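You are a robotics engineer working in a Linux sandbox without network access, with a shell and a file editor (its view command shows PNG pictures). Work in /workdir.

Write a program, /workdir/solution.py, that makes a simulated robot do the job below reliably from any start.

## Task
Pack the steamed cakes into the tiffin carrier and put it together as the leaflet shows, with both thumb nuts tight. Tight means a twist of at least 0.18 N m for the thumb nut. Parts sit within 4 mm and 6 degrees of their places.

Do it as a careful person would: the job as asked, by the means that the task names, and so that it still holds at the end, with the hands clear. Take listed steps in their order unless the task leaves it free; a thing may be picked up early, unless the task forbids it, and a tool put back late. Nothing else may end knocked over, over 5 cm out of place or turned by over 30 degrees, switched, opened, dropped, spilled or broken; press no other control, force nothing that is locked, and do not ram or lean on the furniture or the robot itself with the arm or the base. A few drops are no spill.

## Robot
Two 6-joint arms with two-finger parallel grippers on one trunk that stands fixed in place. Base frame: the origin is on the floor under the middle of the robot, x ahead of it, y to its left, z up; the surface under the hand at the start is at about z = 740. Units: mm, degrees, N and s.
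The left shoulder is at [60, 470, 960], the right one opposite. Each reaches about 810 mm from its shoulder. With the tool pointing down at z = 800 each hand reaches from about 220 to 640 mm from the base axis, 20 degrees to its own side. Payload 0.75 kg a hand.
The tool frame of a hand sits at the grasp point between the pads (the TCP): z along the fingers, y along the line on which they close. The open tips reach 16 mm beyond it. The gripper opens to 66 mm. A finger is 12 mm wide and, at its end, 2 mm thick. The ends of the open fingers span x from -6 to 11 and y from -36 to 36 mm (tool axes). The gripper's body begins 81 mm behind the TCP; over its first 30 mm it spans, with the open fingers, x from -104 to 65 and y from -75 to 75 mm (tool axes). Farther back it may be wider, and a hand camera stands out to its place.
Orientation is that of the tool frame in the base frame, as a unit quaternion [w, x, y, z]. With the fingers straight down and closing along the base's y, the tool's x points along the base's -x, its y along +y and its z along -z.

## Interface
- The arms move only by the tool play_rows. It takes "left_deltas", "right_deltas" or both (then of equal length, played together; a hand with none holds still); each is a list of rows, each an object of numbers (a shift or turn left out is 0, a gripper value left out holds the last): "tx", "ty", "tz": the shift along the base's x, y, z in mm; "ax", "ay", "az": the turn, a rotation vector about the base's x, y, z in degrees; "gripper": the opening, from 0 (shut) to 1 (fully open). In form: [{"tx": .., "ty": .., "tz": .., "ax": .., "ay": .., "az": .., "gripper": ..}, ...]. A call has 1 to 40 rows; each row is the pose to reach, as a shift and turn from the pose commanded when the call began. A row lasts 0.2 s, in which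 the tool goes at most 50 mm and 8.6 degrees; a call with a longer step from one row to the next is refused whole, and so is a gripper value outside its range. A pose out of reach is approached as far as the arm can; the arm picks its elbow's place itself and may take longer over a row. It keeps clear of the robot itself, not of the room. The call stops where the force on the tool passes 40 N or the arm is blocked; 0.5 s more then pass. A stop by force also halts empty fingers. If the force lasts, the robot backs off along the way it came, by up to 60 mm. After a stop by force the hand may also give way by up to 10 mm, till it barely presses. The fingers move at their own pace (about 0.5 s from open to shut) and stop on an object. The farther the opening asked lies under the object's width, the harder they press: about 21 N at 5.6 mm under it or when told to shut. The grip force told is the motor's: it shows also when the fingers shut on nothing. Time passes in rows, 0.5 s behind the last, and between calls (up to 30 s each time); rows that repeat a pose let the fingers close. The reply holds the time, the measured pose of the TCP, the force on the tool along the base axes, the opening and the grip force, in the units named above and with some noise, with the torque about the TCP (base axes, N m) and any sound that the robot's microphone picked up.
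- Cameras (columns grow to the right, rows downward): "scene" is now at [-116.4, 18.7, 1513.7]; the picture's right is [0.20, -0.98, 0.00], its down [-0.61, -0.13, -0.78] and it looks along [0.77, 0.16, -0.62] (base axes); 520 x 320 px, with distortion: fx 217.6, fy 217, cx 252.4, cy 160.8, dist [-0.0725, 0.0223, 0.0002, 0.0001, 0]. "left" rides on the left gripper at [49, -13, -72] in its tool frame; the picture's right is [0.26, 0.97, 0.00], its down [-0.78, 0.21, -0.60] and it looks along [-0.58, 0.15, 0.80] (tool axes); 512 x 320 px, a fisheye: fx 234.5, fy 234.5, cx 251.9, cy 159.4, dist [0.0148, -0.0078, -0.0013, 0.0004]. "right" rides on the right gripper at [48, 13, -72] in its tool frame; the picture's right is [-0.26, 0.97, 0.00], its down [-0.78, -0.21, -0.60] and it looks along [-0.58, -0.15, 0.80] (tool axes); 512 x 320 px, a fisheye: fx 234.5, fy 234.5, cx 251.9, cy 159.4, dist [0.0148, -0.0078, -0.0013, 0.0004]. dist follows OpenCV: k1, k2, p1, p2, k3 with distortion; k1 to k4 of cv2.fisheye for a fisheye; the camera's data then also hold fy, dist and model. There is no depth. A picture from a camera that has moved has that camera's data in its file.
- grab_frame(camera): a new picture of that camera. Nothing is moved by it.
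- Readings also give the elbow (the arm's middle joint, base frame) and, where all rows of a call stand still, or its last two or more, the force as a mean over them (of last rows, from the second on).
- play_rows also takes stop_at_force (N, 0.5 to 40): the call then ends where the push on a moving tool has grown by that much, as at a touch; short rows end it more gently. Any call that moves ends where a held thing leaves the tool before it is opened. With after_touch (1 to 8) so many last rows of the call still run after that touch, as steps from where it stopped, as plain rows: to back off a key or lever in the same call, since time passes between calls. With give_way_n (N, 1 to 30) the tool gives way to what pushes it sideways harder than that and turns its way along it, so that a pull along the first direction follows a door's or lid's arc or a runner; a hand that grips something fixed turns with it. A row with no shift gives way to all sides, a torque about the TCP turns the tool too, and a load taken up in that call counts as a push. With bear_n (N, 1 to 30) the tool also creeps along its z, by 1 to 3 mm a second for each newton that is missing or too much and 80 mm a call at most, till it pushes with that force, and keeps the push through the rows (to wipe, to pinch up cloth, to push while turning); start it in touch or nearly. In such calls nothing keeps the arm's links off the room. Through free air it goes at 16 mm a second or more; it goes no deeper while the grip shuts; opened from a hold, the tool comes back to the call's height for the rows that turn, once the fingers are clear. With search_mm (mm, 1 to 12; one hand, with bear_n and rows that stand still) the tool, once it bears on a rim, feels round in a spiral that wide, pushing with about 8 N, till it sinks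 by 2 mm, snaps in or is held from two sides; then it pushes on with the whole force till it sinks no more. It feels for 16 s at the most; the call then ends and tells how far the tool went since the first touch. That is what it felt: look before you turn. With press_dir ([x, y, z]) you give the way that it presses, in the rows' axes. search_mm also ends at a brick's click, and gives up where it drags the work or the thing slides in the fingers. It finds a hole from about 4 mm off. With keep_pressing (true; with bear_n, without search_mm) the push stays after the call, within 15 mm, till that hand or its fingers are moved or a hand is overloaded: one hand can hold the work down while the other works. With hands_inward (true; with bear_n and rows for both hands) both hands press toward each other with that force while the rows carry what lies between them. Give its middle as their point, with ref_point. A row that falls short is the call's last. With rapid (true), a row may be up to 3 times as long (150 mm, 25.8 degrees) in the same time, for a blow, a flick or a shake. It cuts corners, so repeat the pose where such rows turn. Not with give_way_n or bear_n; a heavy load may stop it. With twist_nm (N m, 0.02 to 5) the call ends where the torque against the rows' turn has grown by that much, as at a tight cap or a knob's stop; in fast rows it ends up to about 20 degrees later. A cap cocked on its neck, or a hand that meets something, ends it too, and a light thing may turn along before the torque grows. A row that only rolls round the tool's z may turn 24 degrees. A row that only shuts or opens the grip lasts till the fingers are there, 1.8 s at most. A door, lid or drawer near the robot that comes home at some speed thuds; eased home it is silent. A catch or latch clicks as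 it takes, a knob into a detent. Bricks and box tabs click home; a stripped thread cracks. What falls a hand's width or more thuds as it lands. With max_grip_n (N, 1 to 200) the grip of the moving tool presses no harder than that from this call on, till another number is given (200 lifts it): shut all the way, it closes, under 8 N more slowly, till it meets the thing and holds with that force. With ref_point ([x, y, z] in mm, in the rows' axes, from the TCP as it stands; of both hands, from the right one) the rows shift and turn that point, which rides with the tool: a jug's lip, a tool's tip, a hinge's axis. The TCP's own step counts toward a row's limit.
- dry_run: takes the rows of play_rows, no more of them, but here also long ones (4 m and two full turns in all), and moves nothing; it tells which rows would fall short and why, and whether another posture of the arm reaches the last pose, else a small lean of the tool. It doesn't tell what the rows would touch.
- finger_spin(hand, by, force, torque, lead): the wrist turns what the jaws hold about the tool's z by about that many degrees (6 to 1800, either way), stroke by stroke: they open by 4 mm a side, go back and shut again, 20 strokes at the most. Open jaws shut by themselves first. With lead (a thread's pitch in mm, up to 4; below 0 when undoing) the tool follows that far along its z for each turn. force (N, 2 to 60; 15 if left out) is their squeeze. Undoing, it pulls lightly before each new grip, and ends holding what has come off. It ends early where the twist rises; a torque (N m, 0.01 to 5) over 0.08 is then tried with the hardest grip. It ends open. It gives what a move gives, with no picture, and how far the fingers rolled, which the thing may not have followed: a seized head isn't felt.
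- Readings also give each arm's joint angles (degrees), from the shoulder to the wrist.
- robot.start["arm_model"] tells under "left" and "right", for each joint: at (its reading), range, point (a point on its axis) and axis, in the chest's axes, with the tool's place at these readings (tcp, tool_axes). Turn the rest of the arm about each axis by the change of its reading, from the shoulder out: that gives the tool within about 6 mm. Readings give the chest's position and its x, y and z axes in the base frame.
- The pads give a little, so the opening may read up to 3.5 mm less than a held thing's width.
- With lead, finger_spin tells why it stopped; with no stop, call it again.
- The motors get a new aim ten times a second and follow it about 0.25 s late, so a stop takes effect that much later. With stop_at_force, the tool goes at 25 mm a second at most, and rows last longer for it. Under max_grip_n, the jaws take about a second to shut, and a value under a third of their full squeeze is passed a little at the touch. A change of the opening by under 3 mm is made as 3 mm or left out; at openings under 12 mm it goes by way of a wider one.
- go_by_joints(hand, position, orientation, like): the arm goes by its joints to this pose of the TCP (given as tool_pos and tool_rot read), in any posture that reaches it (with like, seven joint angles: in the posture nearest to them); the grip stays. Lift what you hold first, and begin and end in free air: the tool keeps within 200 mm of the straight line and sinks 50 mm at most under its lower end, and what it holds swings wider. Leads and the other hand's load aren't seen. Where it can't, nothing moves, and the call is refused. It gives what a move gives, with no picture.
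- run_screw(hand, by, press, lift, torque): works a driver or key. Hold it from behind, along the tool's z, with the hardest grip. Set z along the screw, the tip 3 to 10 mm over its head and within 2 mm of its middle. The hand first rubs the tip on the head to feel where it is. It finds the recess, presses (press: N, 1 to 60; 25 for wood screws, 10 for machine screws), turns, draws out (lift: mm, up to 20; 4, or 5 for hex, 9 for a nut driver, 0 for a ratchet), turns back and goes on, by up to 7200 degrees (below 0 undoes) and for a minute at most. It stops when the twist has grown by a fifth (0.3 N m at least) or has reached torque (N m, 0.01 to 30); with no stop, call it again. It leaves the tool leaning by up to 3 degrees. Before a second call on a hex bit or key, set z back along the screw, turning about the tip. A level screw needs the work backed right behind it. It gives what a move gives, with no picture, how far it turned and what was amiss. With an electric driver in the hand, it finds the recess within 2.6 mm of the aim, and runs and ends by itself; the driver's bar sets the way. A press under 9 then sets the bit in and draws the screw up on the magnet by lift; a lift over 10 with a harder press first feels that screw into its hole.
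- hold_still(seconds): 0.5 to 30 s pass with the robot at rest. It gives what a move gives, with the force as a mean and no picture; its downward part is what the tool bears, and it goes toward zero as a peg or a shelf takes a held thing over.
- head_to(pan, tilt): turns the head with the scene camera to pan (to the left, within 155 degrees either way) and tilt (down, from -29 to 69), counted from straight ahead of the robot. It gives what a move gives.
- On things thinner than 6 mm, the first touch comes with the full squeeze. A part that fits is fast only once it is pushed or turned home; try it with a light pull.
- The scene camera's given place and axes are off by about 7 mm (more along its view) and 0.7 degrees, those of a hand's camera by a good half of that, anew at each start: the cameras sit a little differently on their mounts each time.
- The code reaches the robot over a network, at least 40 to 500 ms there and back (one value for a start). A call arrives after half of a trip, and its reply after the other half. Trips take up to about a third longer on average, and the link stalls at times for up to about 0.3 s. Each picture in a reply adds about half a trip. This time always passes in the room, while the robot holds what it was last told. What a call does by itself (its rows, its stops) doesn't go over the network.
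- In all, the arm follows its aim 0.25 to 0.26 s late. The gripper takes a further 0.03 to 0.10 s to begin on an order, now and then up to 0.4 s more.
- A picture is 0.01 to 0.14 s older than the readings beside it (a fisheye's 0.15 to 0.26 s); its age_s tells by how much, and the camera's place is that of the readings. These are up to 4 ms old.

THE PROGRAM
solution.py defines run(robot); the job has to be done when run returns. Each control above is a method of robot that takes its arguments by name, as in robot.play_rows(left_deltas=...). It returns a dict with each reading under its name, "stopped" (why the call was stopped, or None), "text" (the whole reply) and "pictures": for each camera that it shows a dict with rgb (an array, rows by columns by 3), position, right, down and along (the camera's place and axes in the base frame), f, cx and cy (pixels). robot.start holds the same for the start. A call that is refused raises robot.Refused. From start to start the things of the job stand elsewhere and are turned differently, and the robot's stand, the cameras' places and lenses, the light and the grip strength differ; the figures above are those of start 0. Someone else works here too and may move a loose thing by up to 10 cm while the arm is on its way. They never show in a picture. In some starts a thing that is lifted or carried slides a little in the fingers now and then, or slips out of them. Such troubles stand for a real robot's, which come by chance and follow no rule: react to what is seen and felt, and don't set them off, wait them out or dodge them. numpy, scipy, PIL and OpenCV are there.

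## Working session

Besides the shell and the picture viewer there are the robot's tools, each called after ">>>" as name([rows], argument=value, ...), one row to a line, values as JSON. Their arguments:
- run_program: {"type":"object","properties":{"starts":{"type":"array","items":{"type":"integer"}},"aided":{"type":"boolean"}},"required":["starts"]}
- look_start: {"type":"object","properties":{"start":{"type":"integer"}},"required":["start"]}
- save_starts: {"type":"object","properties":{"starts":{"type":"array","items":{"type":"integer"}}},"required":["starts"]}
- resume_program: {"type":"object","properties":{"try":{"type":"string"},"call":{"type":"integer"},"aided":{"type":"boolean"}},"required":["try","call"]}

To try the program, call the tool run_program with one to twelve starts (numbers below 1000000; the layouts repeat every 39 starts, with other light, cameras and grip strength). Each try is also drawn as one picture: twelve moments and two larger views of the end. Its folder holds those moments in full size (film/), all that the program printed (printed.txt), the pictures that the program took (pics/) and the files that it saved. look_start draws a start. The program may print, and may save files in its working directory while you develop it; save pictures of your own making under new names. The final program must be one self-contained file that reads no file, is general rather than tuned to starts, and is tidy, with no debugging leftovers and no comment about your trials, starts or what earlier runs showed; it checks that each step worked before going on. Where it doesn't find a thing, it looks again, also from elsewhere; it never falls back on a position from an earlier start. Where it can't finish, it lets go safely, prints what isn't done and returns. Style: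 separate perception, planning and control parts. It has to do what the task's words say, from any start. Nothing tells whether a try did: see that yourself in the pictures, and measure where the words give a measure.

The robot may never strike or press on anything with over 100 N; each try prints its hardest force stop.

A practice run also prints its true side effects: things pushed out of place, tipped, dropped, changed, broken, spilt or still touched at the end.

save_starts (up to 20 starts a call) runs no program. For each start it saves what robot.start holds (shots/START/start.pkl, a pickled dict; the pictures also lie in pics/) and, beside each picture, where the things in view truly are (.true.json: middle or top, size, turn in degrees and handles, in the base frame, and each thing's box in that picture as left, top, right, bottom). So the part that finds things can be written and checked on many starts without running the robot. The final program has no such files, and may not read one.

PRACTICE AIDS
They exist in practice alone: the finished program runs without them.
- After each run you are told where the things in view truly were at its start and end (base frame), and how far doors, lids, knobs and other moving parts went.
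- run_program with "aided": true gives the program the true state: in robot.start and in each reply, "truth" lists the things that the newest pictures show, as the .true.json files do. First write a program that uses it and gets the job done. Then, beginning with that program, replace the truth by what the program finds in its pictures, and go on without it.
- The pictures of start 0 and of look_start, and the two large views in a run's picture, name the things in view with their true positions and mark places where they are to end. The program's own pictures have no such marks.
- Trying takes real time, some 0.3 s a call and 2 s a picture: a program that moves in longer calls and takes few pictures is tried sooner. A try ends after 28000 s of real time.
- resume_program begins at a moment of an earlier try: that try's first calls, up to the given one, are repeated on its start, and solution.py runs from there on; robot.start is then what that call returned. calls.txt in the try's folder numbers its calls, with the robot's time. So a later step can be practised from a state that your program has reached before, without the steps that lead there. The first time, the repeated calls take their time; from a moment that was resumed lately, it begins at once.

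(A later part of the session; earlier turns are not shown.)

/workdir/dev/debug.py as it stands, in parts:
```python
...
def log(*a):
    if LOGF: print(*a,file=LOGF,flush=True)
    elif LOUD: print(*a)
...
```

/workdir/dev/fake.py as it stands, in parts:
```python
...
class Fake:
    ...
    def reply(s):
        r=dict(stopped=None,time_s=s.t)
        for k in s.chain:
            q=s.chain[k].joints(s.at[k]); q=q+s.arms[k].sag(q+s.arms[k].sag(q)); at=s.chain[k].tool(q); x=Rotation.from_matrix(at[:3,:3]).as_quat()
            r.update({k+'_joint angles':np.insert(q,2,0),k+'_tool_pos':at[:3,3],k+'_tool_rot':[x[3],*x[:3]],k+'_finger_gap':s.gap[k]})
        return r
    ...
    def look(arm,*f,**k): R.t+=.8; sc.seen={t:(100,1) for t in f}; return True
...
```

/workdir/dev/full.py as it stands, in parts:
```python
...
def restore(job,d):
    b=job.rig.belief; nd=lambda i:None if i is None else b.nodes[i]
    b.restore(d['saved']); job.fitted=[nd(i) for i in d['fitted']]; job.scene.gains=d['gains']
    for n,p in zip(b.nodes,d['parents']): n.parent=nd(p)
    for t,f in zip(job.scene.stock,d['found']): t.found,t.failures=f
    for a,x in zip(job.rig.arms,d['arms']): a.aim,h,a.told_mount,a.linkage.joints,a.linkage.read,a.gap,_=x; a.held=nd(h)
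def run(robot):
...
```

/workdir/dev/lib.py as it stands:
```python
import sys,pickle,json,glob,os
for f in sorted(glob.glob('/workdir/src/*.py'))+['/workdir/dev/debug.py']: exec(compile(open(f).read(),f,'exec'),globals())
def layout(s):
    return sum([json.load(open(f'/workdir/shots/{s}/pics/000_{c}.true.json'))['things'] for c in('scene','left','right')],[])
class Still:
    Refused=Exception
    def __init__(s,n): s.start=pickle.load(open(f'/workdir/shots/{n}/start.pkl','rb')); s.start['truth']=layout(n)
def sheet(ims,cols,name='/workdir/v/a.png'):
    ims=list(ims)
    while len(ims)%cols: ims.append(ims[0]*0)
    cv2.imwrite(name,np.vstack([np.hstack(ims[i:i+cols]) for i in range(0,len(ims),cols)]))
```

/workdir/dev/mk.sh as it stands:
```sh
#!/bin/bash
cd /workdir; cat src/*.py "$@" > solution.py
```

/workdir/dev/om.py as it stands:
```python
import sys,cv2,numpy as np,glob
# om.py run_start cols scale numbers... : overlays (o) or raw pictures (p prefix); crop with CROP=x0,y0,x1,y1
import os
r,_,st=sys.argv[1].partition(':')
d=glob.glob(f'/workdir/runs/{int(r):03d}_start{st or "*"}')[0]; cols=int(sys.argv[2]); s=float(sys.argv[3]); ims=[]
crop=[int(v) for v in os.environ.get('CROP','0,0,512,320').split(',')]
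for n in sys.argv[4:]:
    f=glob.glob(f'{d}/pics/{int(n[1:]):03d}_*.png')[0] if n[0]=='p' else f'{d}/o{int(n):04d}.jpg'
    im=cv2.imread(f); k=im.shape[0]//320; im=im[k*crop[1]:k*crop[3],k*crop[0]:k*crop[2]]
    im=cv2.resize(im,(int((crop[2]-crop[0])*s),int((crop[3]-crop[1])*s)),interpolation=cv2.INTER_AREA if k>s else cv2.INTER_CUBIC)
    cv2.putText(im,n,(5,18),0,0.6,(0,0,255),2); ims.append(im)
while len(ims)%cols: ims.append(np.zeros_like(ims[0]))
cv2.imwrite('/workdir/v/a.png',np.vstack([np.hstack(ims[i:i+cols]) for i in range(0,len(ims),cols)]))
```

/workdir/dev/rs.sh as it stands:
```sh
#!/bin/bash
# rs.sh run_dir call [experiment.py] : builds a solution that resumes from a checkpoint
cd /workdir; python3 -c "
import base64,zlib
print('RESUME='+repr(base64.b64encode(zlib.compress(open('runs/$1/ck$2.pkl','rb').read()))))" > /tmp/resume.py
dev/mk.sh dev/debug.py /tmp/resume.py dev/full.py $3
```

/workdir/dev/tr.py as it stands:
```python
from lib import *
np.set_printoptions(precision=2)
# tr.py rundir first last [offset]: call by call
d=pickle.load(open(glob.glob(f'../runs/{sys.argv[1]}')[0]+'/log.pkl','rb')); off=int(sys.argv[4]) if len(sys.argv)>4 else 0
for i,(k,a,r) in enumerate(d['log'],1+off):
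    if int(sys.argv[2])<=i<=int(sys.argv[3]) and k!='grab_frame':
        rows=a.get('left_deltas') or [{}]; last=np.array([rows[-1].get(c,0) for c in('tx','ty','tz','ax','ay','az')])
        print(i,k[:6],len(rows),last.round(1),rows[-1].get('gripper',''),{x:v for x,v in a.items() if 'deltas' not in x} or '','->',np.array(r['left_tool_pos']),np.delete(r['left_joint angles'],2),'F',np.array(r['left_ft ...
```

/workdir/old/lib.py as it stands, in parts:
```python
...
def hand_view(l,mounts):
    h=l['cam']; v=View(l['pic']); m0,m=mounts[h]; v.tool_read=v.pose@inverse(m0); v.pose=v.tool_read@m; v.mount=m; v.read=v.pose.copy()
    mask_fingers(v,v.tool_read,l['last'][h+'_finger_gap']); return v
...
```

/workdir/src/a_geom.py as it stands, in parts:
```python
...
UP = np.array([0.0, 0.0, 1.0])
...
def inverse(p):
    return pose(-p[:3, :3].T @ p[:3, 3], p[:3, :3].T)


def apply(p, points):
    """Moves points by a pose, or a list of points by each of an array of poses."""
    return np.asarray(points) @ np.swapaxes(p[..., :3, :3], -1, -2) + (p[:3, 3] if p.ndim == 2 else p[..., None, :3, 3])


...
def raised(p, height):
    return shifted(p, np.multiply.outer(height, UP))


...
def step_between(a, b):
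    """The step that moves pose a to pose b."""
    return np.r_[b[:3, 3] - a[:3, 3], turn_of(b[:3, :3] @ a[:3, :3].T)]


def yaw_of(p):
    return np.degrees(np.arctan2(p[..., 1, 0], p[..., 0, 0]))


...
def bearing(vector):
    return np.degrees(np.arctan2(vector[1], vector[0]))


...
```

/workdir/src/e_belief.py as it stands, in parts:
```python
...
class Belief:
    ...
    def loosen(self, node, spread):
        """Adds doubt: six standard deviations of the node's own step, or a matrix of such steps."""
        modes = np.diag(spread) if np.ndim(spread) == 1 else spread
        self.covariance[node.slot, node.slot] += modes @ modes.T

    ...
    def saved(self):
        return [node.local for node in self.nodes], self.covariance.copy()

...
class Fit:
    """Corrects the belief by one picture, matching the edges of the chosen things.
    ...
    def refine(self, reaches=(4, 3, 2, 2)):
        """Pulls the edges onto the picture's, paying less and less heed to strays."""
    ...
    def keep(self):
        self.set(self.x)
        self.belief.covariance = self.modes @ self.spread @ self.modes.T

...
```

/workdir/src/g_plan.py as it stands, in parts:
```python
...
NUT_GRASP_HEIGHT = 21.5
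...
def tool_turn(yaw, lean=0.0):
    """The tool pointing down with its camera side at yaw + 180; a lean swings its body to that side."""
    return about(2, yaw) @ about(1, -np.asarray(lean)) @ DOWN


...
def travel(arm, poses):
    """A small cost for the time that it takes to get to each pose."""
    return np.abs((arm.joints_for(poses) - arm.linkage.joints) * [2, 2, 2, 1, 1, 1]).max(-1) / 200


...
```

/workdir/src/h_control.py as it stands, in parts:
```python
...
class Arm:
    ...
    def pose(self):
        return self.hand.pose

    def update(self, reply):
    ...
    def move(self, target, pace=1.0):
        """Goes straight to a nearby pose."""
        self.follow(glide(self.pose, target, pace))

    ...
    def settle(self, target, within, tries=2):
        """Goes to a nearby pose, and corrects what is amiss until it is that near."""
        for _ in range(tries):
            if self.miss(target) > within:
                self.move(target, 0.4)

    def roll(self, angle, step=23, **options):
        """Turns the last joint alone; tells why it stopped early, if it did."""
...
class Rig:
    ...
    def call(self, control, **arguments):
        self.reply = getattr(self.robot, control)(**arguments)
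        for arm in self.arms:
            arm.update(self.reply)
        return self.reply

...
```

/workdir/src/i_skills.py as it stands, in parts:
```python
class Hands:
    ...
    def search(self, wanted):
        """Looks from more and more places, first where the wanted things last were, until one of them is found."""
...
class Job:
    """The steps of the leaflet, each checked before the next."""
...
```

```bash
cd /workdir/dev; sed -n '/\[148\]/,/\[171\]/p' ../runs/013_start21/log.txt | cut -c1-200; python3 tr.py 013_start21 149 163 | cut -c1-260; python3 tr.py 013_start7 32 43 | cut -c1-260; python3 om.py 13:21 3 1.25 148 153 155 157 159 163 165 171 179
```

```text
  [148] t=284 look 0.1s brown cake 153 0.84 true[ 2 -1  0] tilt 0/0; 
   settled [ 1.4 -0.2  1.6 -0.1 -0.3  0.2]
   TAKE brown cake True gap 36.6
  [153] t=293 look 0.2s brown cake 115 0.64 true[ 5 -2 -2] tilt 2/0; 
     in hand [12.   1.7 33.2] axis [-23.   -1.  -52.5] gap 36.7
  PLAN brown cake [503.8   5.9 775.9] yaw -45.1 tilt 1.8 left held -> seat [547.7 316.8 819.9] yaw -71.3 tilt 0.3 cost 2.8 lean 23>24 (0.1s)
  -- fit [153]
  [155] t=298 look 0.3s frame 413 0.90 true[1 0 0] tilt 0/0 dyaw -0; brown cake 112 0.30 true[ 5 -4 -2] tilt 1/2; 
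     in hand [11.8  1.7 33.2] axis [-22.9  -1.2 -52.5] gap 36.7
  [157] t=300 look 0.3s frame 452 0.93 true[1 0 0] tilt 0/0 dyaw -0; brown cake 122 0.66 true[ 7 -8 -6] tilt 15/2; 
     in hand [ 4.   1.8 39.5] axis [ -8.9   1.4 -56.6] gap 36.7
  [159] t=303 look 0.3s frame 579 0.72 true[2 0 0] tilt 0/0 dyaw -0; brown cake 127 0.61 true[ 7 -6 -7] tilt 0/13; 
     in hand [ 3.9  1.6 39.5] axis [ -8.8   1.8 -56.6] gap 36.7
   settled [-0.6 -0.2  0.8 -0.3  0.4  0.1]
  [163] t=309 look 0.5s frame 538 0.72 true[2 0 0] tilt 0/0 dyaw -0; brown cake 154 0.58 true[ 4 -5  2] tilt 3/22; 
   SITS brown cake False off [-0.4  1.   6. ] tilt 3.5 true[ 4 -5  2] tilt 3/22
PRINT Trying again: the brown cake does not sit right
  PLAN brown cake [548.5 317.2 826. ] yaw -71.3 tilt 3.4 left pick -> seat [547.6 316.7 819.9] yaw -101.4 tilt 0.4 cost 8.1 lean 8>11 (0.4s)
  [165] t=312 look 0.4s brown cake 152 0.55 true[ 4 -5  2] tilt 4/22; 
   settled [-0.5 -0.1  0.1  0.   0.2 -0.2]
   TAKE brown cake True gap 35.0
  [169] t=321 look 0.6s brown cake 118 0.38 true[ 7 -7 -3] tilt 5/16; 
     in hand [-0.3  4.  37.8] axis [ -2.2   0.3 -57.3] gap 34.9
  PLAN brown cake [553.9 308.2 849.2] yaw -90.1 tilt 5.3 left held -> seat [548.  316.7 819.9] yaw -101.2 tilt 0.3 cost 1.3 lean 6>2 (0.1s)
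  -- fit [169]
  [171] t=324 look 0.3s frame 413 0.79 true[2 0 0] tilt 0/0 dyaw -0; brown cake 123 0.41 true[ 5 -7 -3] tilt 2/21; 
149 play_r 8 [ 14.2 -11.7 -40.6   0.2  -0.2   0.1]   -> [503.6  11.4 779. ] [45.9 57.5 53.   0.5 48.4  0.4] F [-6.3  6.2  1.2] T [-0.11 -0.06 -0.05] 60.2 
150 play_r 3 [-0.1 -0.4 -0.2 -0.1 -0.2 -0. ]   -> [504.2   9.4 780.3] [46.  57.5 52.9  0.  47.9  0.7] F [ 1.9 -2.7  0.6] T [ 0.09  0.05 -0.05] 60.2 
151 play_r 2 [0 0 0 0 0 0] 0.0 {'max_grip_n': 4} -> [503.7   9.3 780.3] [46.  57.5 52.9  0.2 48.   0.7] F [-5.3  5.4  0.1] T [-0.06 -0.04 -0.01] 36.6 
152 play_r 6 [-0.6  0.3 30.9 -0.2  0.   0.1]   -> [503.    8.7 809.2] [46.1 54.8 52.5  0.4 51.1  0.6] F [ 2.  -2.6 -0.6] T [-0.06 -0.07  0.06] 36.7 
154 play_r 24 [ 40.2 315.  101.9  -1.   -1.6 -26.2]   -> [544.  322.3 919.1] [  8.3  25.8  84.4  25.6  61.5 -73.6] F [ 3.8 -0.1 -0.7] T [-0.09  0.06  0.  ] 36.7 
156 play_r 3 [ -0.3  -1.  -12.    0.1   0.4   0.1]   -> [542.1 319.  907.8] [  8.8  26.7  85.2  25.7  60.4 -74. ] F [-6.9  1.1 -0.7] T [ 0.01 -0.09  0.06] 36.7 
158 play_r 10 [ -0.8  -0.8 -36.2  14.6   2.6   0.5]   -> [542.  319.1 871. ] [ 14.4  31.5  81.4   8.6  61.5 -61. ] F [-2.3  0.1 -0.7] T [ 0.01  0.08 -0.03] 36.7 
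160 play_r 7 [  0.3   0.2 -11.3   0.4  -0.4  -0.2]   -> [541.9 319.6 859.5] [ 14.5  32.3  82.4   8.2  59.5 -61.1] F [-2.9  0.6 -0.3] T [ 0.04  0.13 -0.05] 36.7 
161 play_r 2 [0 0 0 0 0 0] 0.7272727272727273 {'max_grip_n': 200} -> [542.2 319.5 859.6] [ 14.5  32.3  82.4   8.2  59.4 -61.1] F [ 0.4 -0.2 -1.2] T [0.02 0.1  0.03] 47.8 
162 play_r 7 [-0.6 -0.1 40.6 -0.2 -0.  -0. ]   -> [543.4 319.  898.8] [ 14.5  29.4  79.3   7.9  65.  -60.1] F [ 3.  -0.3 -0.6] T [ 0.07  0.1  -0.05] 47.8 
32 play_r 8 [ 14.3  18.8 -39.2   0.1  -0.1   0.4]   -> [451.7 228.2 807.2] [ 43.6  38.1  88.2 -31.6  65.  -64. ] F [ 0.2  0.  -1.3] T [-0.01  0.    0.03] 29.5 
33 play_r 2 [0 0 0 0 0 0] 0.0 {'max_grip_n': 200} -> [451.6 227.2 807.4] [ 43.7  38.1  88.2 -31.7  64.9 -64.1] F [-0.6  0.9  0.5] T [-0.15 -0.13 -0.21] 4.6 
34 play_r 11 [ 0.6 74.6  1.   0.  -0.2 -0.1]   -> [449.5 291.8 809.5] [ 37.6  30.8 101.8 -35.7  55.8 -65.5] F [-1.4 -2.1 -2.5] T [-0.25 -0.03 -0.2 ] 4.5 
36 play_r 6 [ 2.   6.  -0.6 -0.9 -0.7 -1.4]   -> [451.3 296.8 808.6] [ 36.9  29.9 103.6 -36.8  53.4 -65.7] F [ 1.4 -5.4 -2.2] T [-0.03 -0.06 -0.19] 4.5 
38 play_r 3 [ 0.7  3.1 -0.  -0.3 -0.   0.1]   -> [451.4 298.5 808.9] [ 36.5  29.8 103.7 -36.6  53.1 -66.1] F [ 2.2 -6.1 -2.6] T [ 0.15  0.05 -0.24] 4.5 
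40 play_r 3 [-1.1 -4.4 -2.3 -0.3  0.   0.5]   -> [451.6 297.9 807.3] [ 36.5  29.9 103.8 -36.5  52.9 -65.4] F [-3.3 -1.7 -0.3] T [-0.06  0.01 -0.35] 4.5 
41 play_r 2 [0 0 0 0 0 0] 0.30303030303030304 {'max_grip_n': 200} -> [453.7 305.4 807.4] [ 35.5  29.9 103.8 -36.5  53.2 -65.2] F [-0.5 -0.6  0.5] T [-0.04  0.   -0.05] 20.6 
42 play_r 7 [ 1.5  7.3 40.4 -0.1  0.1  1.1]   -> [454.1 306.7 844.6] [ 35.2  25.3 102.7 -33.8  57.8 -69.4] F [-0.5 -2.5 -3. ] T [-0.07 -0.07 -0.15] 21.0 
```

View /workdir/v/a.png

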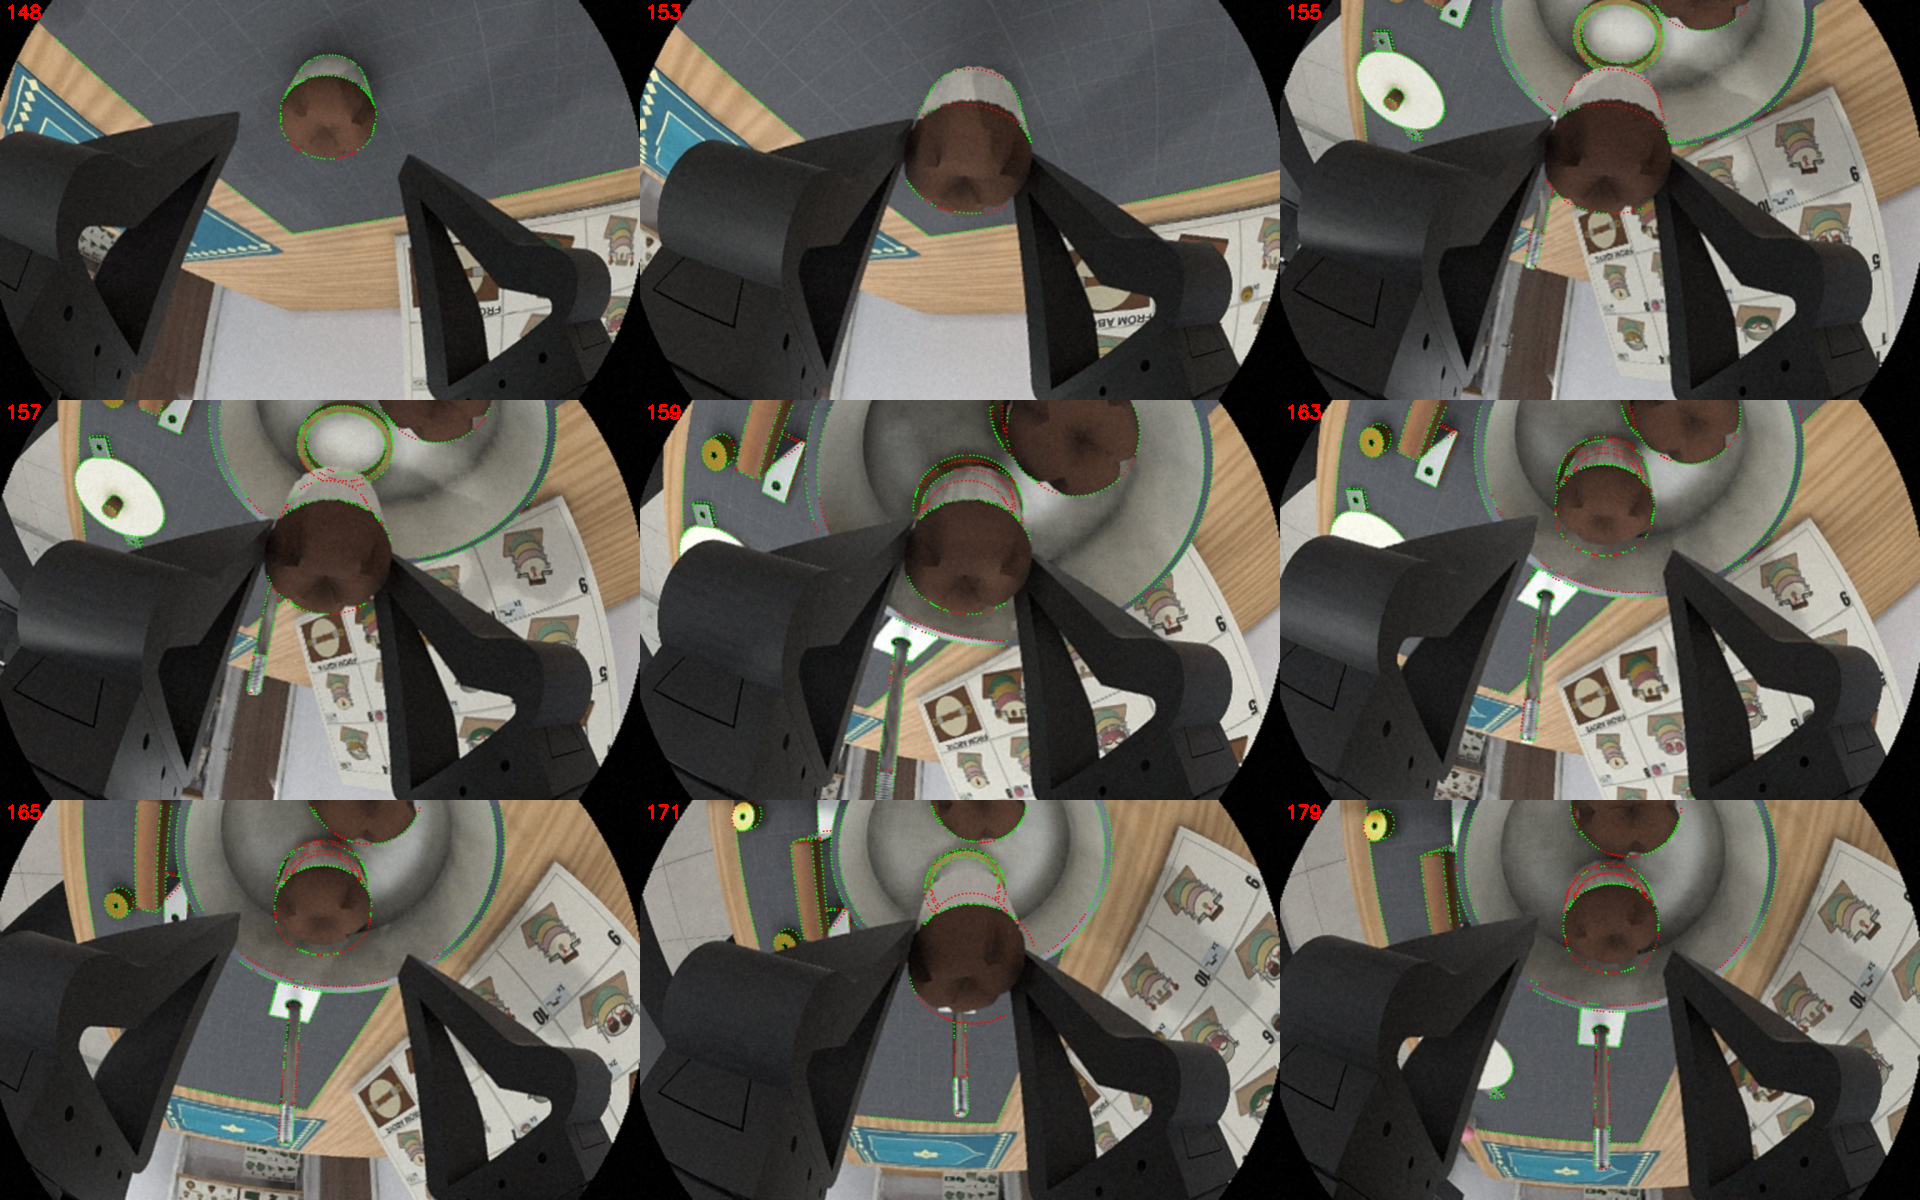

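```bash
cd /workdir; cat > dev/e1.py <<'EOF'
def experiment(job,R):
    np.set_printoptions(precision=2)
    arm=job.rig.left; sc=job.scene; nut=[t for t in sc.stock if t.kind=='nut' and t.parent is not None][0]
    def st(tag):
        r=job.rig.reply; log(f'[{R.n}]',tag,np.array(r['left_tool_pos']),arm.linkage.joints,'F',r['left_ft_force'],'T',r['left_torque'],arm.gap,'nut in hand',apply(inverse(arm.pose),nut.place+9.5*UP))
    sc.look(arm,sc.frame,nut); st('start')
    home=arm.pose
    arm.move(raised(home,60),.5); st('up')
    for a in(-84,-160,160,-160,160): arm.roll(a); st(f'roll {a}')
    for a in(-160,160): arm.roll(a,10); st(f'slow roll {a}')
    for a in(-160,160): arm.roll(a,twist_nm=.15); st(f'twist roll {a}')
    arm.roll(84); st('back')
    arm.move(home,.4); sc.look(arm,sc.frame,nut); st('down')
    target=pose(nut.place+NUT_GRASP_HEIGHT*UP,tool_turn(yaw_of(arm.pose)+180)); arm.settle(target,.8); st('settled')
    for k in range(12):
        arm.roll(-20); sc.look(arm,sc.frame,nut); st('step')
    arm.roll(240); sc.look(arm,sc.frame,nut); st('back')
    arm.settle(target,.8); st('settled')
    r=job.rig.call('finger_spin',hand='left',by=270,force=12,lead=1); log(r['text']); sc.look(arm,sc.frame,nut); st('spun')
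    job.finish=lambda:None
EOF
dev/rs.sh 013_start21 340 dev/e1.py
```

```text
(no output)
```

>>> resume_program(try="013_start21", call=340, aided=true)

```text
start 21: the program ran to its end; ended at 757 s after 49 calls; force stops 0; side effects: rt handle is still touched; picture: runs/014_start21/film.png
truly, at the start (base frame, mm): tiffin frame middle [549.0, 305.0, 842.0], turned -91.0 degrees; green tiffin pan middle [579.0, 522.0, 774.0], turned -91.0 degrees; green steamed cake middle [400.0, 707.0, 768.0], turned 64.0 degrees; green steamed cake middle [486.0, -59.0, 768.0], turned -91.0 degrees; yellow tiffin pan middle [569.0, 86.0, 774.0], turned -91.0 degrees; brown steamed cake middle [518.0, 713.0, 768.0], turned 54.0 degrees; brown steamed cake middle [569.0, -42.0, 768.0], turned -7.0 degrees; pink tiffin pan middle [372.0, 526.0, 774.0], turned 78.0 degrees; pink steamed cake middle [594.0, 702.0, 768.0], turned -41.0 degrees; pink steamed cake middle [344.0, -68.0, 768.0], turned -120.0 degrees; tiffin cover middle [388.0, 96.0, 760.0], turned -70.0 degrees; carrying handle middle [436.0, 307.0, 778.0], turned -91.0 degrees; thumb nut middle [358.0, 371.0, 756.0], turned 95.0 degrees; thumb nut middle [379.0, 242.0, 756.0], turned 164.0 degrees; black work board middle [494.0, 306.0, 744.0], turned -91.0 degrees
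truly, at the end (base frame, mm): tiffin frame middle [587.0, 353.0, 842.0], turned -60.0 degrees; green tiffin pan middle [587.0, 352.0, 790.0], turned -60.0 degrees; yellow tiffin pan middle [587.0, 352.0, 840.0], turned -60.0 degrees; pink tiffin pan middle [586.0, 353.0, 890.0], turned -60.0 degrees; tiffin cover middle [587.0, 353.0, 926.0], turned 120.0 degrees; carrying handle middle [584.0, 349.0, 949.0], turned 120.0 degrees; thumb nut middle [549.0, 418.0, 936.0], turned -25.0 degrees; thumb nut middle [379.0, 242.0, 756.0], turned 164.0 degrees; black work board middle [494.0, 306.0, 744.0], turned -91.0 degrees; prayer mat middle [520.0, -295.0, 742.0], its own corners [[342.0, -177.0, 741.0], [342.0, -416.0, 741.0], [699.0, -418.0, 741.0], [699.0, -171.0, 741.0]], 100% lying open; leaflet middle [815.0, 172.0, 873.0], turned -97.0 degrees
robot 757s real 181s cpu 13s calls 389
```

```bash
cd /workdir; grep -v "^  \[.*look" runs/014_start21/log.txt | cut -c1-220; cd dev; ls ../runs/014_start21/o*.jpg | sed 's/.*o0*//;s/.jpg//' | tr '\n' ' '
```

```text
[341] start [548.5 421.1 948.7] [ 5.  28.6 70.4  2.  81.4 92.6] F [2.9, -1.0, 0.1] T [0.01, -0.01, 0.07] 33.7 nut in hand [ 1.02  0.32 10.89]
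[342] up [ 548.6  422.5 1007.4] [ 4.7 27.7 60.6  2.1 92.  92.8] F [3.5, -0.8, 1.1] T [-0.03, 0.1, -0.02] 33.7 nut in hand [ 0.92 -0.17 69.75]
[343] roll -84 [ 549.   422.  1007.5] [  4.7  27.7  60.6   2.2  91.9 174.6] F [2.7, -0.6, 0.2] T [0.02, -0.1, -0.05] 33.7 nut in hand [-0.85  0.9  69.69]
[344] roll -160 [ 549.   422.  1007.5] [  4.7  27.7  60.6   2.2  91.9 174.9] F [3.5, 0.4, 0.2] T [0.05, -0.06, -0.11] 33.7 nut in hand [-0.72  0.89 69.69]
[345] roll 160 [ 549.   424.3 1007.7] [ 4.6 27.7 60.6  1.8 92.  16.5] F [4.0, 0.2, 0.9] T [0.0, 0.11, 0.06] 33.7 nut in hand [ 1.06 -3.54 69.77]
[346] roll -160 [ 549.4  423.  1008.2] [  4.5  27.7  60.5   2.4  91.9 174.4] F [4.4, 0.2, 1.9] T [-0.05, 0.05, -0.07] 33.7 nut in hand [-0.74  1.73 70.17]
[347] roll 160 [ 549.1  425.3 1008.2] [ 4.5 27.7 60.5  1.8 92.1 16.3] F [-0.4, 0.1, 0.1] T [-0.02, 0.07, 0.08] 33.7 nut in hand [ 1.55 -4.6  70.17]
[348] slow roll -160 [ 549.7  422.8 1006.7] [  4.5  27.6  60.8   2.4  91.5 174.8] F [9.0, -0.9, 2.6] T [0.1, 0.12, -0.11] 33.7 nut in hand [-1.16  1.64 68.62]
[349] slow roll 160 [ 549.4  425.4 1006.5] [ 4.5 27.6 60.8  1.6 91.7 16. ] F [1.8, 0.4, 0.0] T [0.01, 0.01, 0.09] 33.7 nut in hand [ 2.02 -4.65 68.46]
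[350] twist roll -160 [ 549.   423.2 1007.6] [  4.5  27.6  60.7   2.3  91.8 174.8] F [3.0, -0.6, 1.1] T [0.02, 0.07, -0.13] 33.7 nut in hand [-0.25  2.04 69.52]
[351] twist roll 160 [ 549.6  424.8 1008.3] [ 4.5 27.6 60.5  1.9 91.8 15.9] F [6.6, -0.7, 2.1] T [0.08, 0.05, 0.09] 33.7 nut in hand [ 2.31 -3.68 70.25]
[352] back [ 550.1  424.9 1007.4] [  4.5  27.6  60.8   1.8  91.5 -67.5] F [7.2, -0.6, 2.4] T [0.07, 0.03, 0.05] 33.7 nut in hand [-3.37 -3.26 69.35]
[355] down [547.6 422.  948. ] [ 4.8 28.6 70.5  2.  81.6 91.4] F [-5.8, 0.6, -3.2] T [-0.05, -0.08, -0.09] 33.7 nut in hand [ 1.71 -1.02 10.34]
   settled [-0.31  0.15  1.73 -0.1   0.09 -0.37]
[357] settled [548.4 420.8 951.2] [ 5.4 28.6 69.8  1.  82.1 91.7] F [-3.4, -0.3, -1.2] T [0.04, -0.13, -0.04] 33.7 nut in hand [ 0.11 -0.34 13.73]
[359] step [548.5 421.2 951.2] [  5.4  28.6  69.8   0.9  82.1 111.1] F [-4.6, 0.0, -1.3] T [-0.04, -0.1, -0.07] 33.7 nut in hand [ 1.07  0.57 13.94]
[361] step [548.7 420.8 951.3] [  5.3  28.6  69.8   1.   82.  131.1] F [0.6, -0.4, -1.4] T [0.06, -0.01, -0.11] 33.7 nut in hand [ 0.95  1.39 14.09]
[363] step [549.7 421.  951.6] [  5.3  28.6  69.8   1.1  81.8 151. ] F [7.3, -0.3, 1.6] T [0.01, 0.07, -0.12] 33.7 nut in hand [ 0.06  2.16 13.57]
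[365] step [549.1 420.9 951.3] [  5.3  28.6  69.9   1.   81.9 170.6] F [-0.8, 0.3, 1.0] T [0.0, -0.25, -0.28] 33.8 nut in hand [-1.37  2.08 14.11]
[367] step [549.1 420.6 951.4] [  5.3  28.6  69.9   1.2  81.9 174.8] F [-1.3, 0.5, -1.1] T [0.07, -0.12, -0.1] 33.7 nut in hand [-0.62  1.3  13.21]
[369] step [549.1 422.2 951.5] [  5.1  28.6  69.8   1.2  81.9 174.8] F [-2.4, -0.9, -1.8] T [0.03, -0.1, -0.09] 33.7 nut in hand [-0.57  2.58 13.46]
[371] step [549.2 423.7 951.6] [  4.9  28.6  69.8   1.4  81.9 175. ] F [-3.1, 0.0, -1.0] T [0.06, -0.11, -0.14] 33.7 nut in hand [-0.51  3.76 13.68]
[373] step [549.2 423.8 951.6] [  4.9  28.6  69.8   1.4  81.9 175. ] F [-3.4, -0.6, -1.1] T [0.04, -0.06, -0.07] 33.7 nut in hand [-0.68  4.04 13.84]
[375] step [550.1 424.3 951.7] [  4.5  28.6  69.8   2.1  81.8 175. ] F [3.1, -1.5, 0.2] T [0.08, 0.12, -0.06] 33.8 nut in hand [-1.38  4.57 14.06]
[377] step [550.2 424.3 951.7] [  4.5  28.6  69.8   2.1  81.7 175. ] F [5.9, -1.9, 1.3] T [0.02, 0.09, -0.06] 33.8 nut in hand [-1.47  4.57 13.98]
[379] step [550.2 424.5 951.6] [  4.3  28.6  69.9   2.5  81.7 175.1] F [2.8, -1.4, 0.5] T [0.05, 0.0, -0.09] 33.8 nut in hand [-1.45  4.66 14.06]
[381] step [550.2 424.5 951.6] [  4.3  28.5  69.9   2.5  81.7 175.1] F [2.6, -0.9, 0.3] T [0.04, 0.0, -0.08] 33.8 nut in hand [-1.47  4.61 14.1 ]
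[384] back [550.1 427.4 945.3] [  4.9  28.2  71.6   0.1  79.7 -62.5] F [8.0, -1.0, -0.6] T [0.03, -0.04, 0.08] 33.7 nut in hand [-5.43 -4.75  7.43]
   settled [ -0.23 -11.6   -0.25  -0.76   0.4   -2.28]
[387] settled [548.6 408.3 949.9] [ 6.5 29.2 69.1  1.9 82.5 90.4] F [2.5, -6.5, -2.7] T [-0.16, -0.59, -0.56] 34.2 nut in hand [-13.1    1.67  12.44]
  [388] stopped: the force on the tool changed by as much as was asked; the commanded pose is now the measured one
time_s: 756.6
left_tool_pos: [552.4, 420.5, 985.7]
left_tool_rot: [-0.002, 0.986, 0.166, 0.005]
left_ft_force: [-7.4, 0.4, -2.8]
left_torque: [-0.05, -0.1, 0.01]
left_finger_gap: 65.8
left_grip_force: 0.0
left_joint angles: [5.9, 28.0, 0.0, 64.3, -0.3, 87.3, -155.1]
left_elbow: [252.1, 450.1, 1197.0]
right_tool_pos: [331.9, -471.1, 1033.8]
right_tool_rot: [-0.008, -0.037, 0.999, -0.011]
right_ft_force: [-0.1, 0.2, 1.0]
right_torque: [0.02, -0.04, 0.04]
right_finger_gap: 48.3
right_grip_force: 0.1
right_joint angles: [0.7, -15.6, 0.0, 111.6, -1.2, 84.9, -3.4]
right_elbow: [37.1, -469.9, 1265.0]
chest position: [0.1, -0.1, 959.7]
chest axes: [[1.0, 0.0, 0.0], [0.0, 1.0, 0.0], [0.0, 0.0, 1.0]]
head pan, tilt: [27.5, 58.1]
stopped: the force on the tool changed by as much as was asked; the commanded pose is now the measured one
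fingers rolled: 208.0
strokes: 3
[389] spun [552.4 420.5 985.7] [   5.9   28.    64.3   -0.3   87.3 -155.1] F [-7.4, 0.4, -2.8] T [-0.05, -0.1, 0.01] 65.8 nut in hand [-6.05  0.61 47.69]
PRINT robot 757s real 181s cpu 13s calls 389
341 355 359 361 363 365 367 369 371 373 375 377 379 381 384 389 
```

```bash
cd /workdir/dev; python3 om.py 14:21 3 1.25 341 359 363 367 384 389; ls ../runs/014_start21/film ../runs/014_start21/pics; cp ../v/a.png ../v/b.png; python3 om.py 13:21 3 1.25 348 362 369 376 383 390
```

```text
../runs/014_start21/film:
00_0s.png
01_28s.png
02_65s.png
03_95s.png
04_121s.png
05_162s.png
06_236s.png
07_300s.png
08_381s.png
09_473s.png
10_649s.png
11_757s.png

../runs/014_start21/pics:
387_left.json
387_left.png
402_left.json
402_left.png
406_left.json
406_left.png
408_left.json
408_left.png
410_left.json
410_left.png
412_left.json
412_left.png
414_left.json
414_left.png
416_left.json
416_left.png
418_left.json
418_left.png
420_left.json
420_left.png
422_left.json
422_left.png
425_left.json
425_left.png
427_left.json
427_left.png
429_left.json
429_left.png
432_left.json
432_left.png
438_left.json
438_left.png
```

View /workdir/v/b.png

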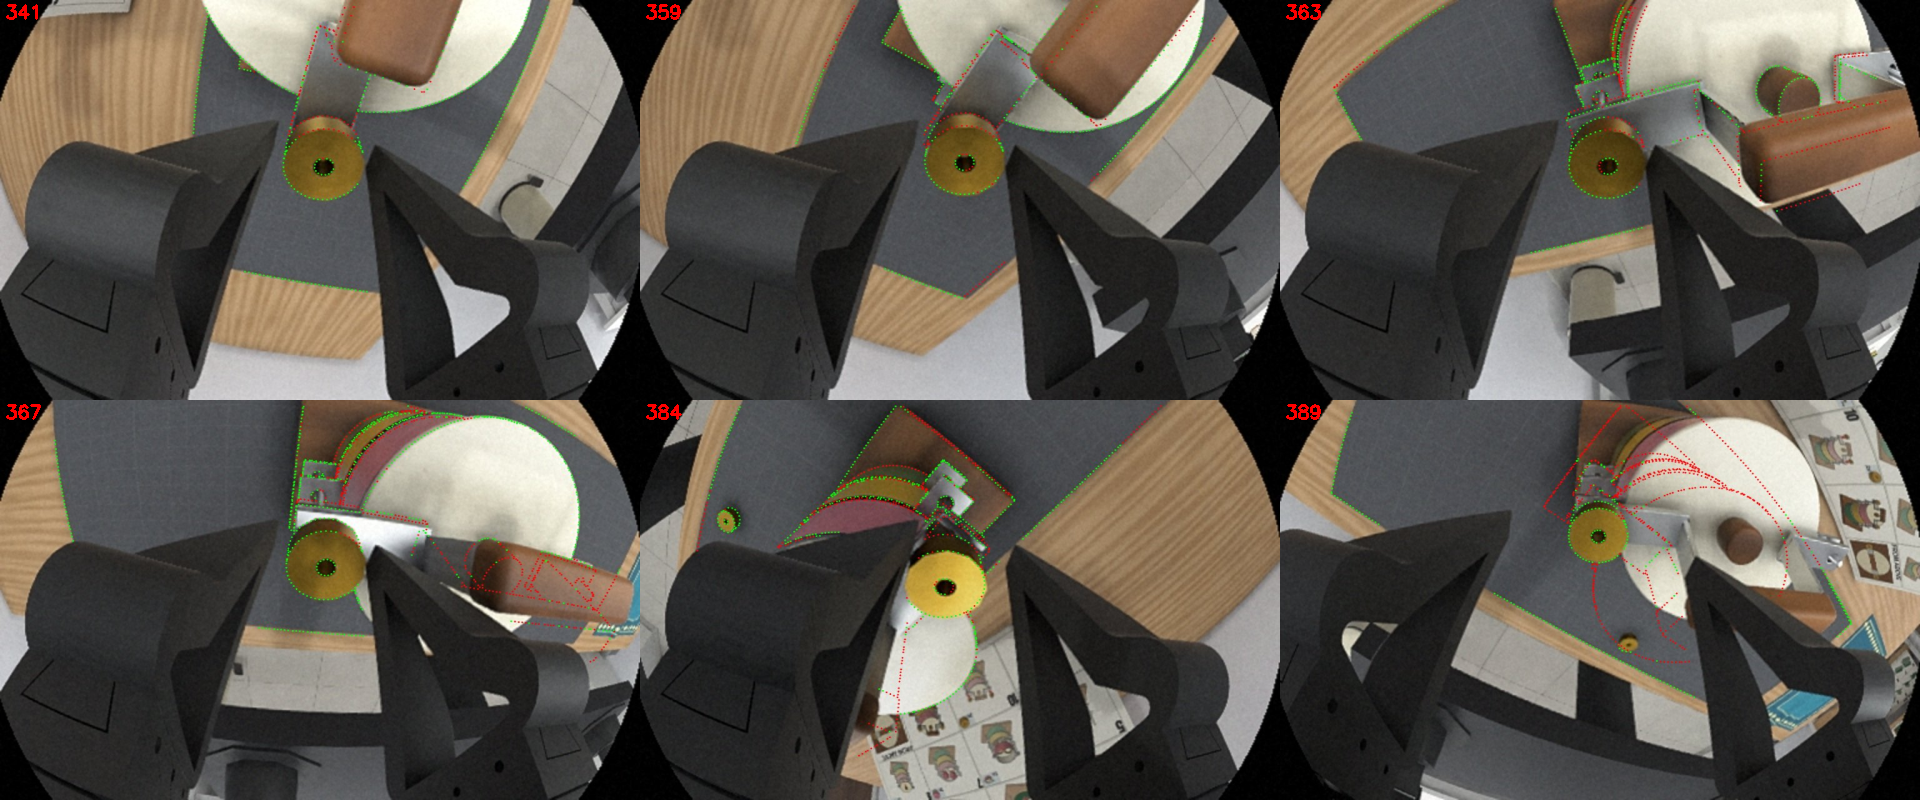

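View /workdir/v/a.png

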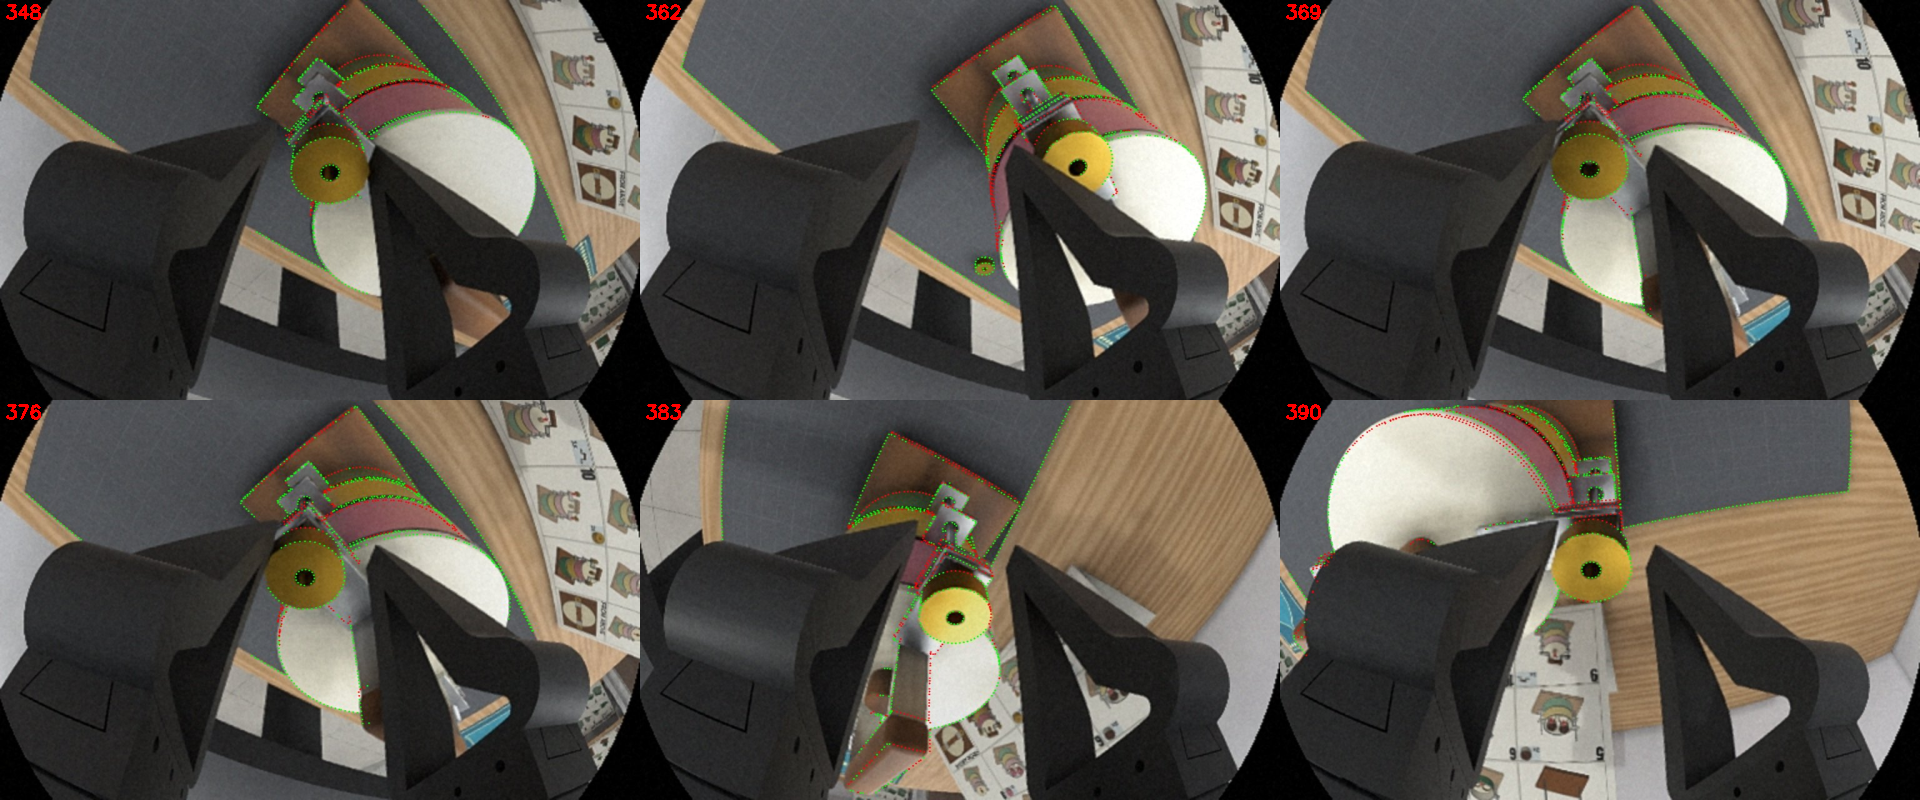

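```bash
cd /workdir/dev; cat > replay.py <<'EOF'
from lib import *
exec(open('/workdir/dev/full.py').read().split('def run(robot)')[0],globals())
class Rob:
    Refused=Exception; n=0; t=0; truth=None
def load(run,ck,logrun=None):
    c=pickle.load(open(f'../runs/{run}/ck{ck}.pkl','rb')); R=Rob(); R.start=c['start']; job=Job(R); restore(job,c['state'])
    L=pickle.load(open(f'../runs/{logrun or run}/log.pkl','rb'))['log']
    return job,(L if logrun else L[ck:])
def pic(entry):
    k,a,r=entry; p=dict(r['pictures'][a['camera']]); p['rgb']=cv2.imdecode(r['jpg'],1); return p
EOF
cat > t7.py <<'EOF'
from replay import *
import lib; lib.DRAW=False
np.set_printoptions(precision=2)
for logrun,last in(('014_start21',44),(None,16)):
    job,L=load('013_start21',340,logrun); arm=job.rig.left; sc=job.scene; b=job.rig.belief; s0=b.saved(); ims=[]
    print('joint errors',arm.linkage.local,'mount',step_between(arm.told_mount,arm.camera.local))
    for i,e in enumerate(L[:last]):
        if e[0]!='grab_frame': continue
        b.restore(s0); arm.update(e[2]); b.restore(s0); b.covariance*=.05; b.loosen(arm.hand,[4,4,3,2,2,2])
        v=sc.hand_view(arm,pic(e)); before=arm.pose
        f=Fit(b,v,sc.things,[t for t in sc.things if t.kind!='table']).search().refine((6,4,3,2,2)); f.keep()
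        print(341+i,arm.linkage.joints,'read',arm.linkage.read[:3,3],'base',step_between(before,arm.pose),'tool',step_between(np.eye(4),inverse(before)@arm.pose),f.good.mean().round(2))
EOF
OMP_NUM_THREADS=1 python3 t7.py
```

```text
joint errors [ 0.47  0.   -0.32 -0.94 -0.22  1.32] mount [-2.89 -2.48 -1.31 -0.34 -0.41 -0.13]Traceback (most recent call last):
  File "/workdir/dev/t7.py", line 9, in <module>
    b.restore(s0); arm.update(e[2]); b.restore(s0); b.covariance*=.05; b.loosen(arm.hand,[4,4,3,2,2,2])
                   ~~~~~~~~~~^^^^^^
  File "/workdir/src/h_control.py", line 41, in update
    joints = np.delete(reply[self.name + "_joint angles"], 2)
                       ~~~~~^^^^^^^^^^^^^^^^^^^^^^^^^^^^^
KeyError: 'left_joint angles'
```

```bash
cd /workdir/dev; python3 - <<'EOF'
s=open('t7.py').read()
s=s.replace("if e[0]!='grab_frame': continue","if e[0]!='grab_frame': arm.update(e[2]); continue").replace("b.restore(s0); arm.update(e[2]); b.restore(s0);","b.restore(s0);")
open('t7.py','w').write(s)
EOF
OMP_NUM_THREADS=1 python3 t7.py
```

```text
joint errors [ 0.47  0.   -0.32 -0.94 -0.22  1.32] mount [-2.89 -2.48 -1.31 -0.34 -0.41 -0.13]
341 [ 5.  28.6 70.4  2.  81.4 92.6] read [548.9  421.68 948.43] base [-0.06 -0.08 -0.32 -0.02 -0.02  0.05] tool [ 0.08  0.06  0.33  0.02  0.02 -0.05] 0.74
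355 [ 4.8 28.6 70.5  2.  81.6 91.4] read [547.8  422.61 947.8 ] base [-0.14 -0.31 -0.09 -0.12  0.02 -0.02] tool [ 0.31  0.12  0.1  -0.01  0.13  0.03] 0.79
359 [  5.4  28.6  69.8   0.9  82.1 111.1] read [548.43 422.15 951.08] base [ 0.53 -0.69  0.12 -0.14 -0.24 -1.39] tool [ 0.82 -0.31 -0.12  0.19  0.2   1.39] 0.78
361 [  5.3  28.6  69.8   1.   82.  131.1] read [548.83 421.46 951.08] base [ 0.12  0.31 -0.23  0.02  0.13 -1.75] tool [-0.18 -0.29  0.23 -0.1  -0.09  1.75] 0.68
363 [  5.3  28.6  69.8   1.1  81.8 151. ] read [549.75 421.72 951.33] base [-1.46  1.24  2.25 -0.63 -0.4  -1.12] tool [-1.87 -0.24 -2.27 -0.32  0.69  1.12] 0.53
365 [  5.3  28.6  69.9   1.   81.9 170.6] read [548.37 422.02 950.89] base [ 0.31 -0.42 -0.45  0.2  -0.31 -1.3 ] tool [0.4  0.34 0.45 0.26 0.25 1.31] 0.54
367 [  5.3  28.6  69.9   1.2  81.9 174.8] read [548.55 421.87 950.92] base [ 0.69 -1.3  -1.8   0.32  0.46  0.26] tool [ 0.88  1.16  1.81  0.24 -0.5  -0.26] 0.5
369 [  5.1  28.6  69.8   1.2  81.9 174.8] read [548.85 423.2  951.14] base [-0.79 -0.91 -1.    0.24 -0.09  0.87] tool [-0.64  1.02  1.    0.26  0.05 -0.87] 0.54
371 [  4.9  28.6  69.8   1.4  81.9 175. ] read [548.78 424.48 951.26] base [ 0.08 -0.68  0.76 -0.05 -0.06 -0.3 ] tool [ 0.19  0.66 -0.75 -0.04  0.07  0.3 ] 0.56
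373 [  4.9  28.6  69.8   1.4  81.9 175. ] read [548.89 424.55 951.36] base [-0.24 -0.79 -0.49  0.16  0.1   0.19] tool [-0.11  0.82  0.5   0.14 -0.12 -0.19] 0.58
375 [  4.5  28.6  69.8   2.1  81.8 175. ] read [549.89 425.28 951.54] base [-0.6  -1.05 -0.44  0.19  0.07  0.18] tool [-0.45  1.12  0.46  0.18 -0.09 -0.18] 0.58
377 [  4.5  28.6  69.8   2.1  81.7 175. ] read [550.05 425.38 951.4 ] base [-0.59 -1.05 -0.14  0.13  0.02  0.09] tool [-0.43  1.13  0.16  0.13 -0.03 -0.09] 0.58
379 [  4.3  28.6  69.9   2.5  81.7 175.1] read [549.73 425.45 951.48] base [-0.34 -1.09 -0.47  0.25  0.03  0.18] tool [-0.19  1.12  0.5   0.25 -0.06 -0.18] 0.6
381 [  4.3  28.5  69.9   2.5  81.7 175.1] read [549.73 425.5  951.49] base [-0.41 -1.13 -0.47  0.17  0.01  0.23] tool [-0.25  1.16  0.5   0.17 -0.03 -0.23] 0.57
384 [  4.9  28.2  71.6   0.1  79.7 -62.5] read [549.05 427.81 944.82] base [ 0.74 -2.01  0.59  0.35  0.01  1.48] tool [-2.14 -0.09 -0.61 -0.12  0.36 -1.48] 0.62
joint errors [ 0.47  0.   -0.32 -0.94 -0.22  1.32] mount [-2.89 -2.48 -1.31 -0.34 -0.41 -0.13]
341 [ 5.  28.6 70.4  2.  81.4 92.6] read [548.92 421.67 948.02] base [-0.1  -0.08  0.07 -0.   -0.01  0.07] tool [ 0.08  0.1  -0.07  0.01  0.   -0.07] 0.75
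348 [   5.1   28.4   70.3    1.    81.4 -151.7] read [548.34 423.72 950.  ] base [-0.36 -0.73  0.25  0.21 -0.06 -0.03] tool [-0.63  0.52 -0.25  0.17  0.14  0.04] 0.67
355 [   4.9   28.5   69.9    0.9   80.  -149.8] read [554.99 425.   951.31] base [-4.73 -3.29  0.99  0.37 -0.29  1.12] tool [-5.66  0.9  -1.16  0.24  0.44 -1.1 ] 0.58
```

```bash
cd /workdir; cat > dev/e1.py <<'EOF'
def experiment(job,R):
    np.set_printoptions(precision=2)
    arm=job.rig.left; sc=job.scene; nut=[t for t in sc.stock if t.kind=='nut' and t.parent is not None][0]
    def st(tag):
        r=job.rig.reply; d=apply(inverse(arm.pose),sc.frame.place)
        log(f'[{R.n}]',tag,f'bearing {bearing(d):.0f}',np.array(r['left_tool_pos']),arm.linkage.joints,'F',r['left_ft_force'],'T',r['left_torque'],arm.gap,'nut',apply(inverse(arm.pose),nut.place+9.5*UP))
    sc.look(arm,sc.frame,nut); st('start')
    def goto(turned,dz):
        arm.move(raised(arm.pose,45),.6)
        target=pose(nut.place+(NUT_GRASP_HEIGHT+dz)*UP,tool_turn(bearing(nut.place-sc.frame.place)+turned))
        job.hands.travel(arm,raised(target,40)); job.rig.belief.loosen(arm.hand,[0,0,0,0,0,1]); sc.look(arm,sc.frame,nut); arm.move(target,.4); sc.look(arm,sc.frame,nut); arm.settle(target,1); st('at')
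    for turned in(180,0):
      for sign in(-1,1):
        goto(turned,-5)
        arm.roll(sign*20)
        for k in range(12):
            arm.roll(sign*5,2.5); st('step')
            if abs(job.rig.reply['left_torque'][2])>.22: sc.look(arm,sc.frame,nut); break
        arm.roll(-sign*(25+5*k))
    job.finish=lambda:None
EOF
dev/rs.sh 013_start21 340 dev/e1.py
```

```text
(no output)
```

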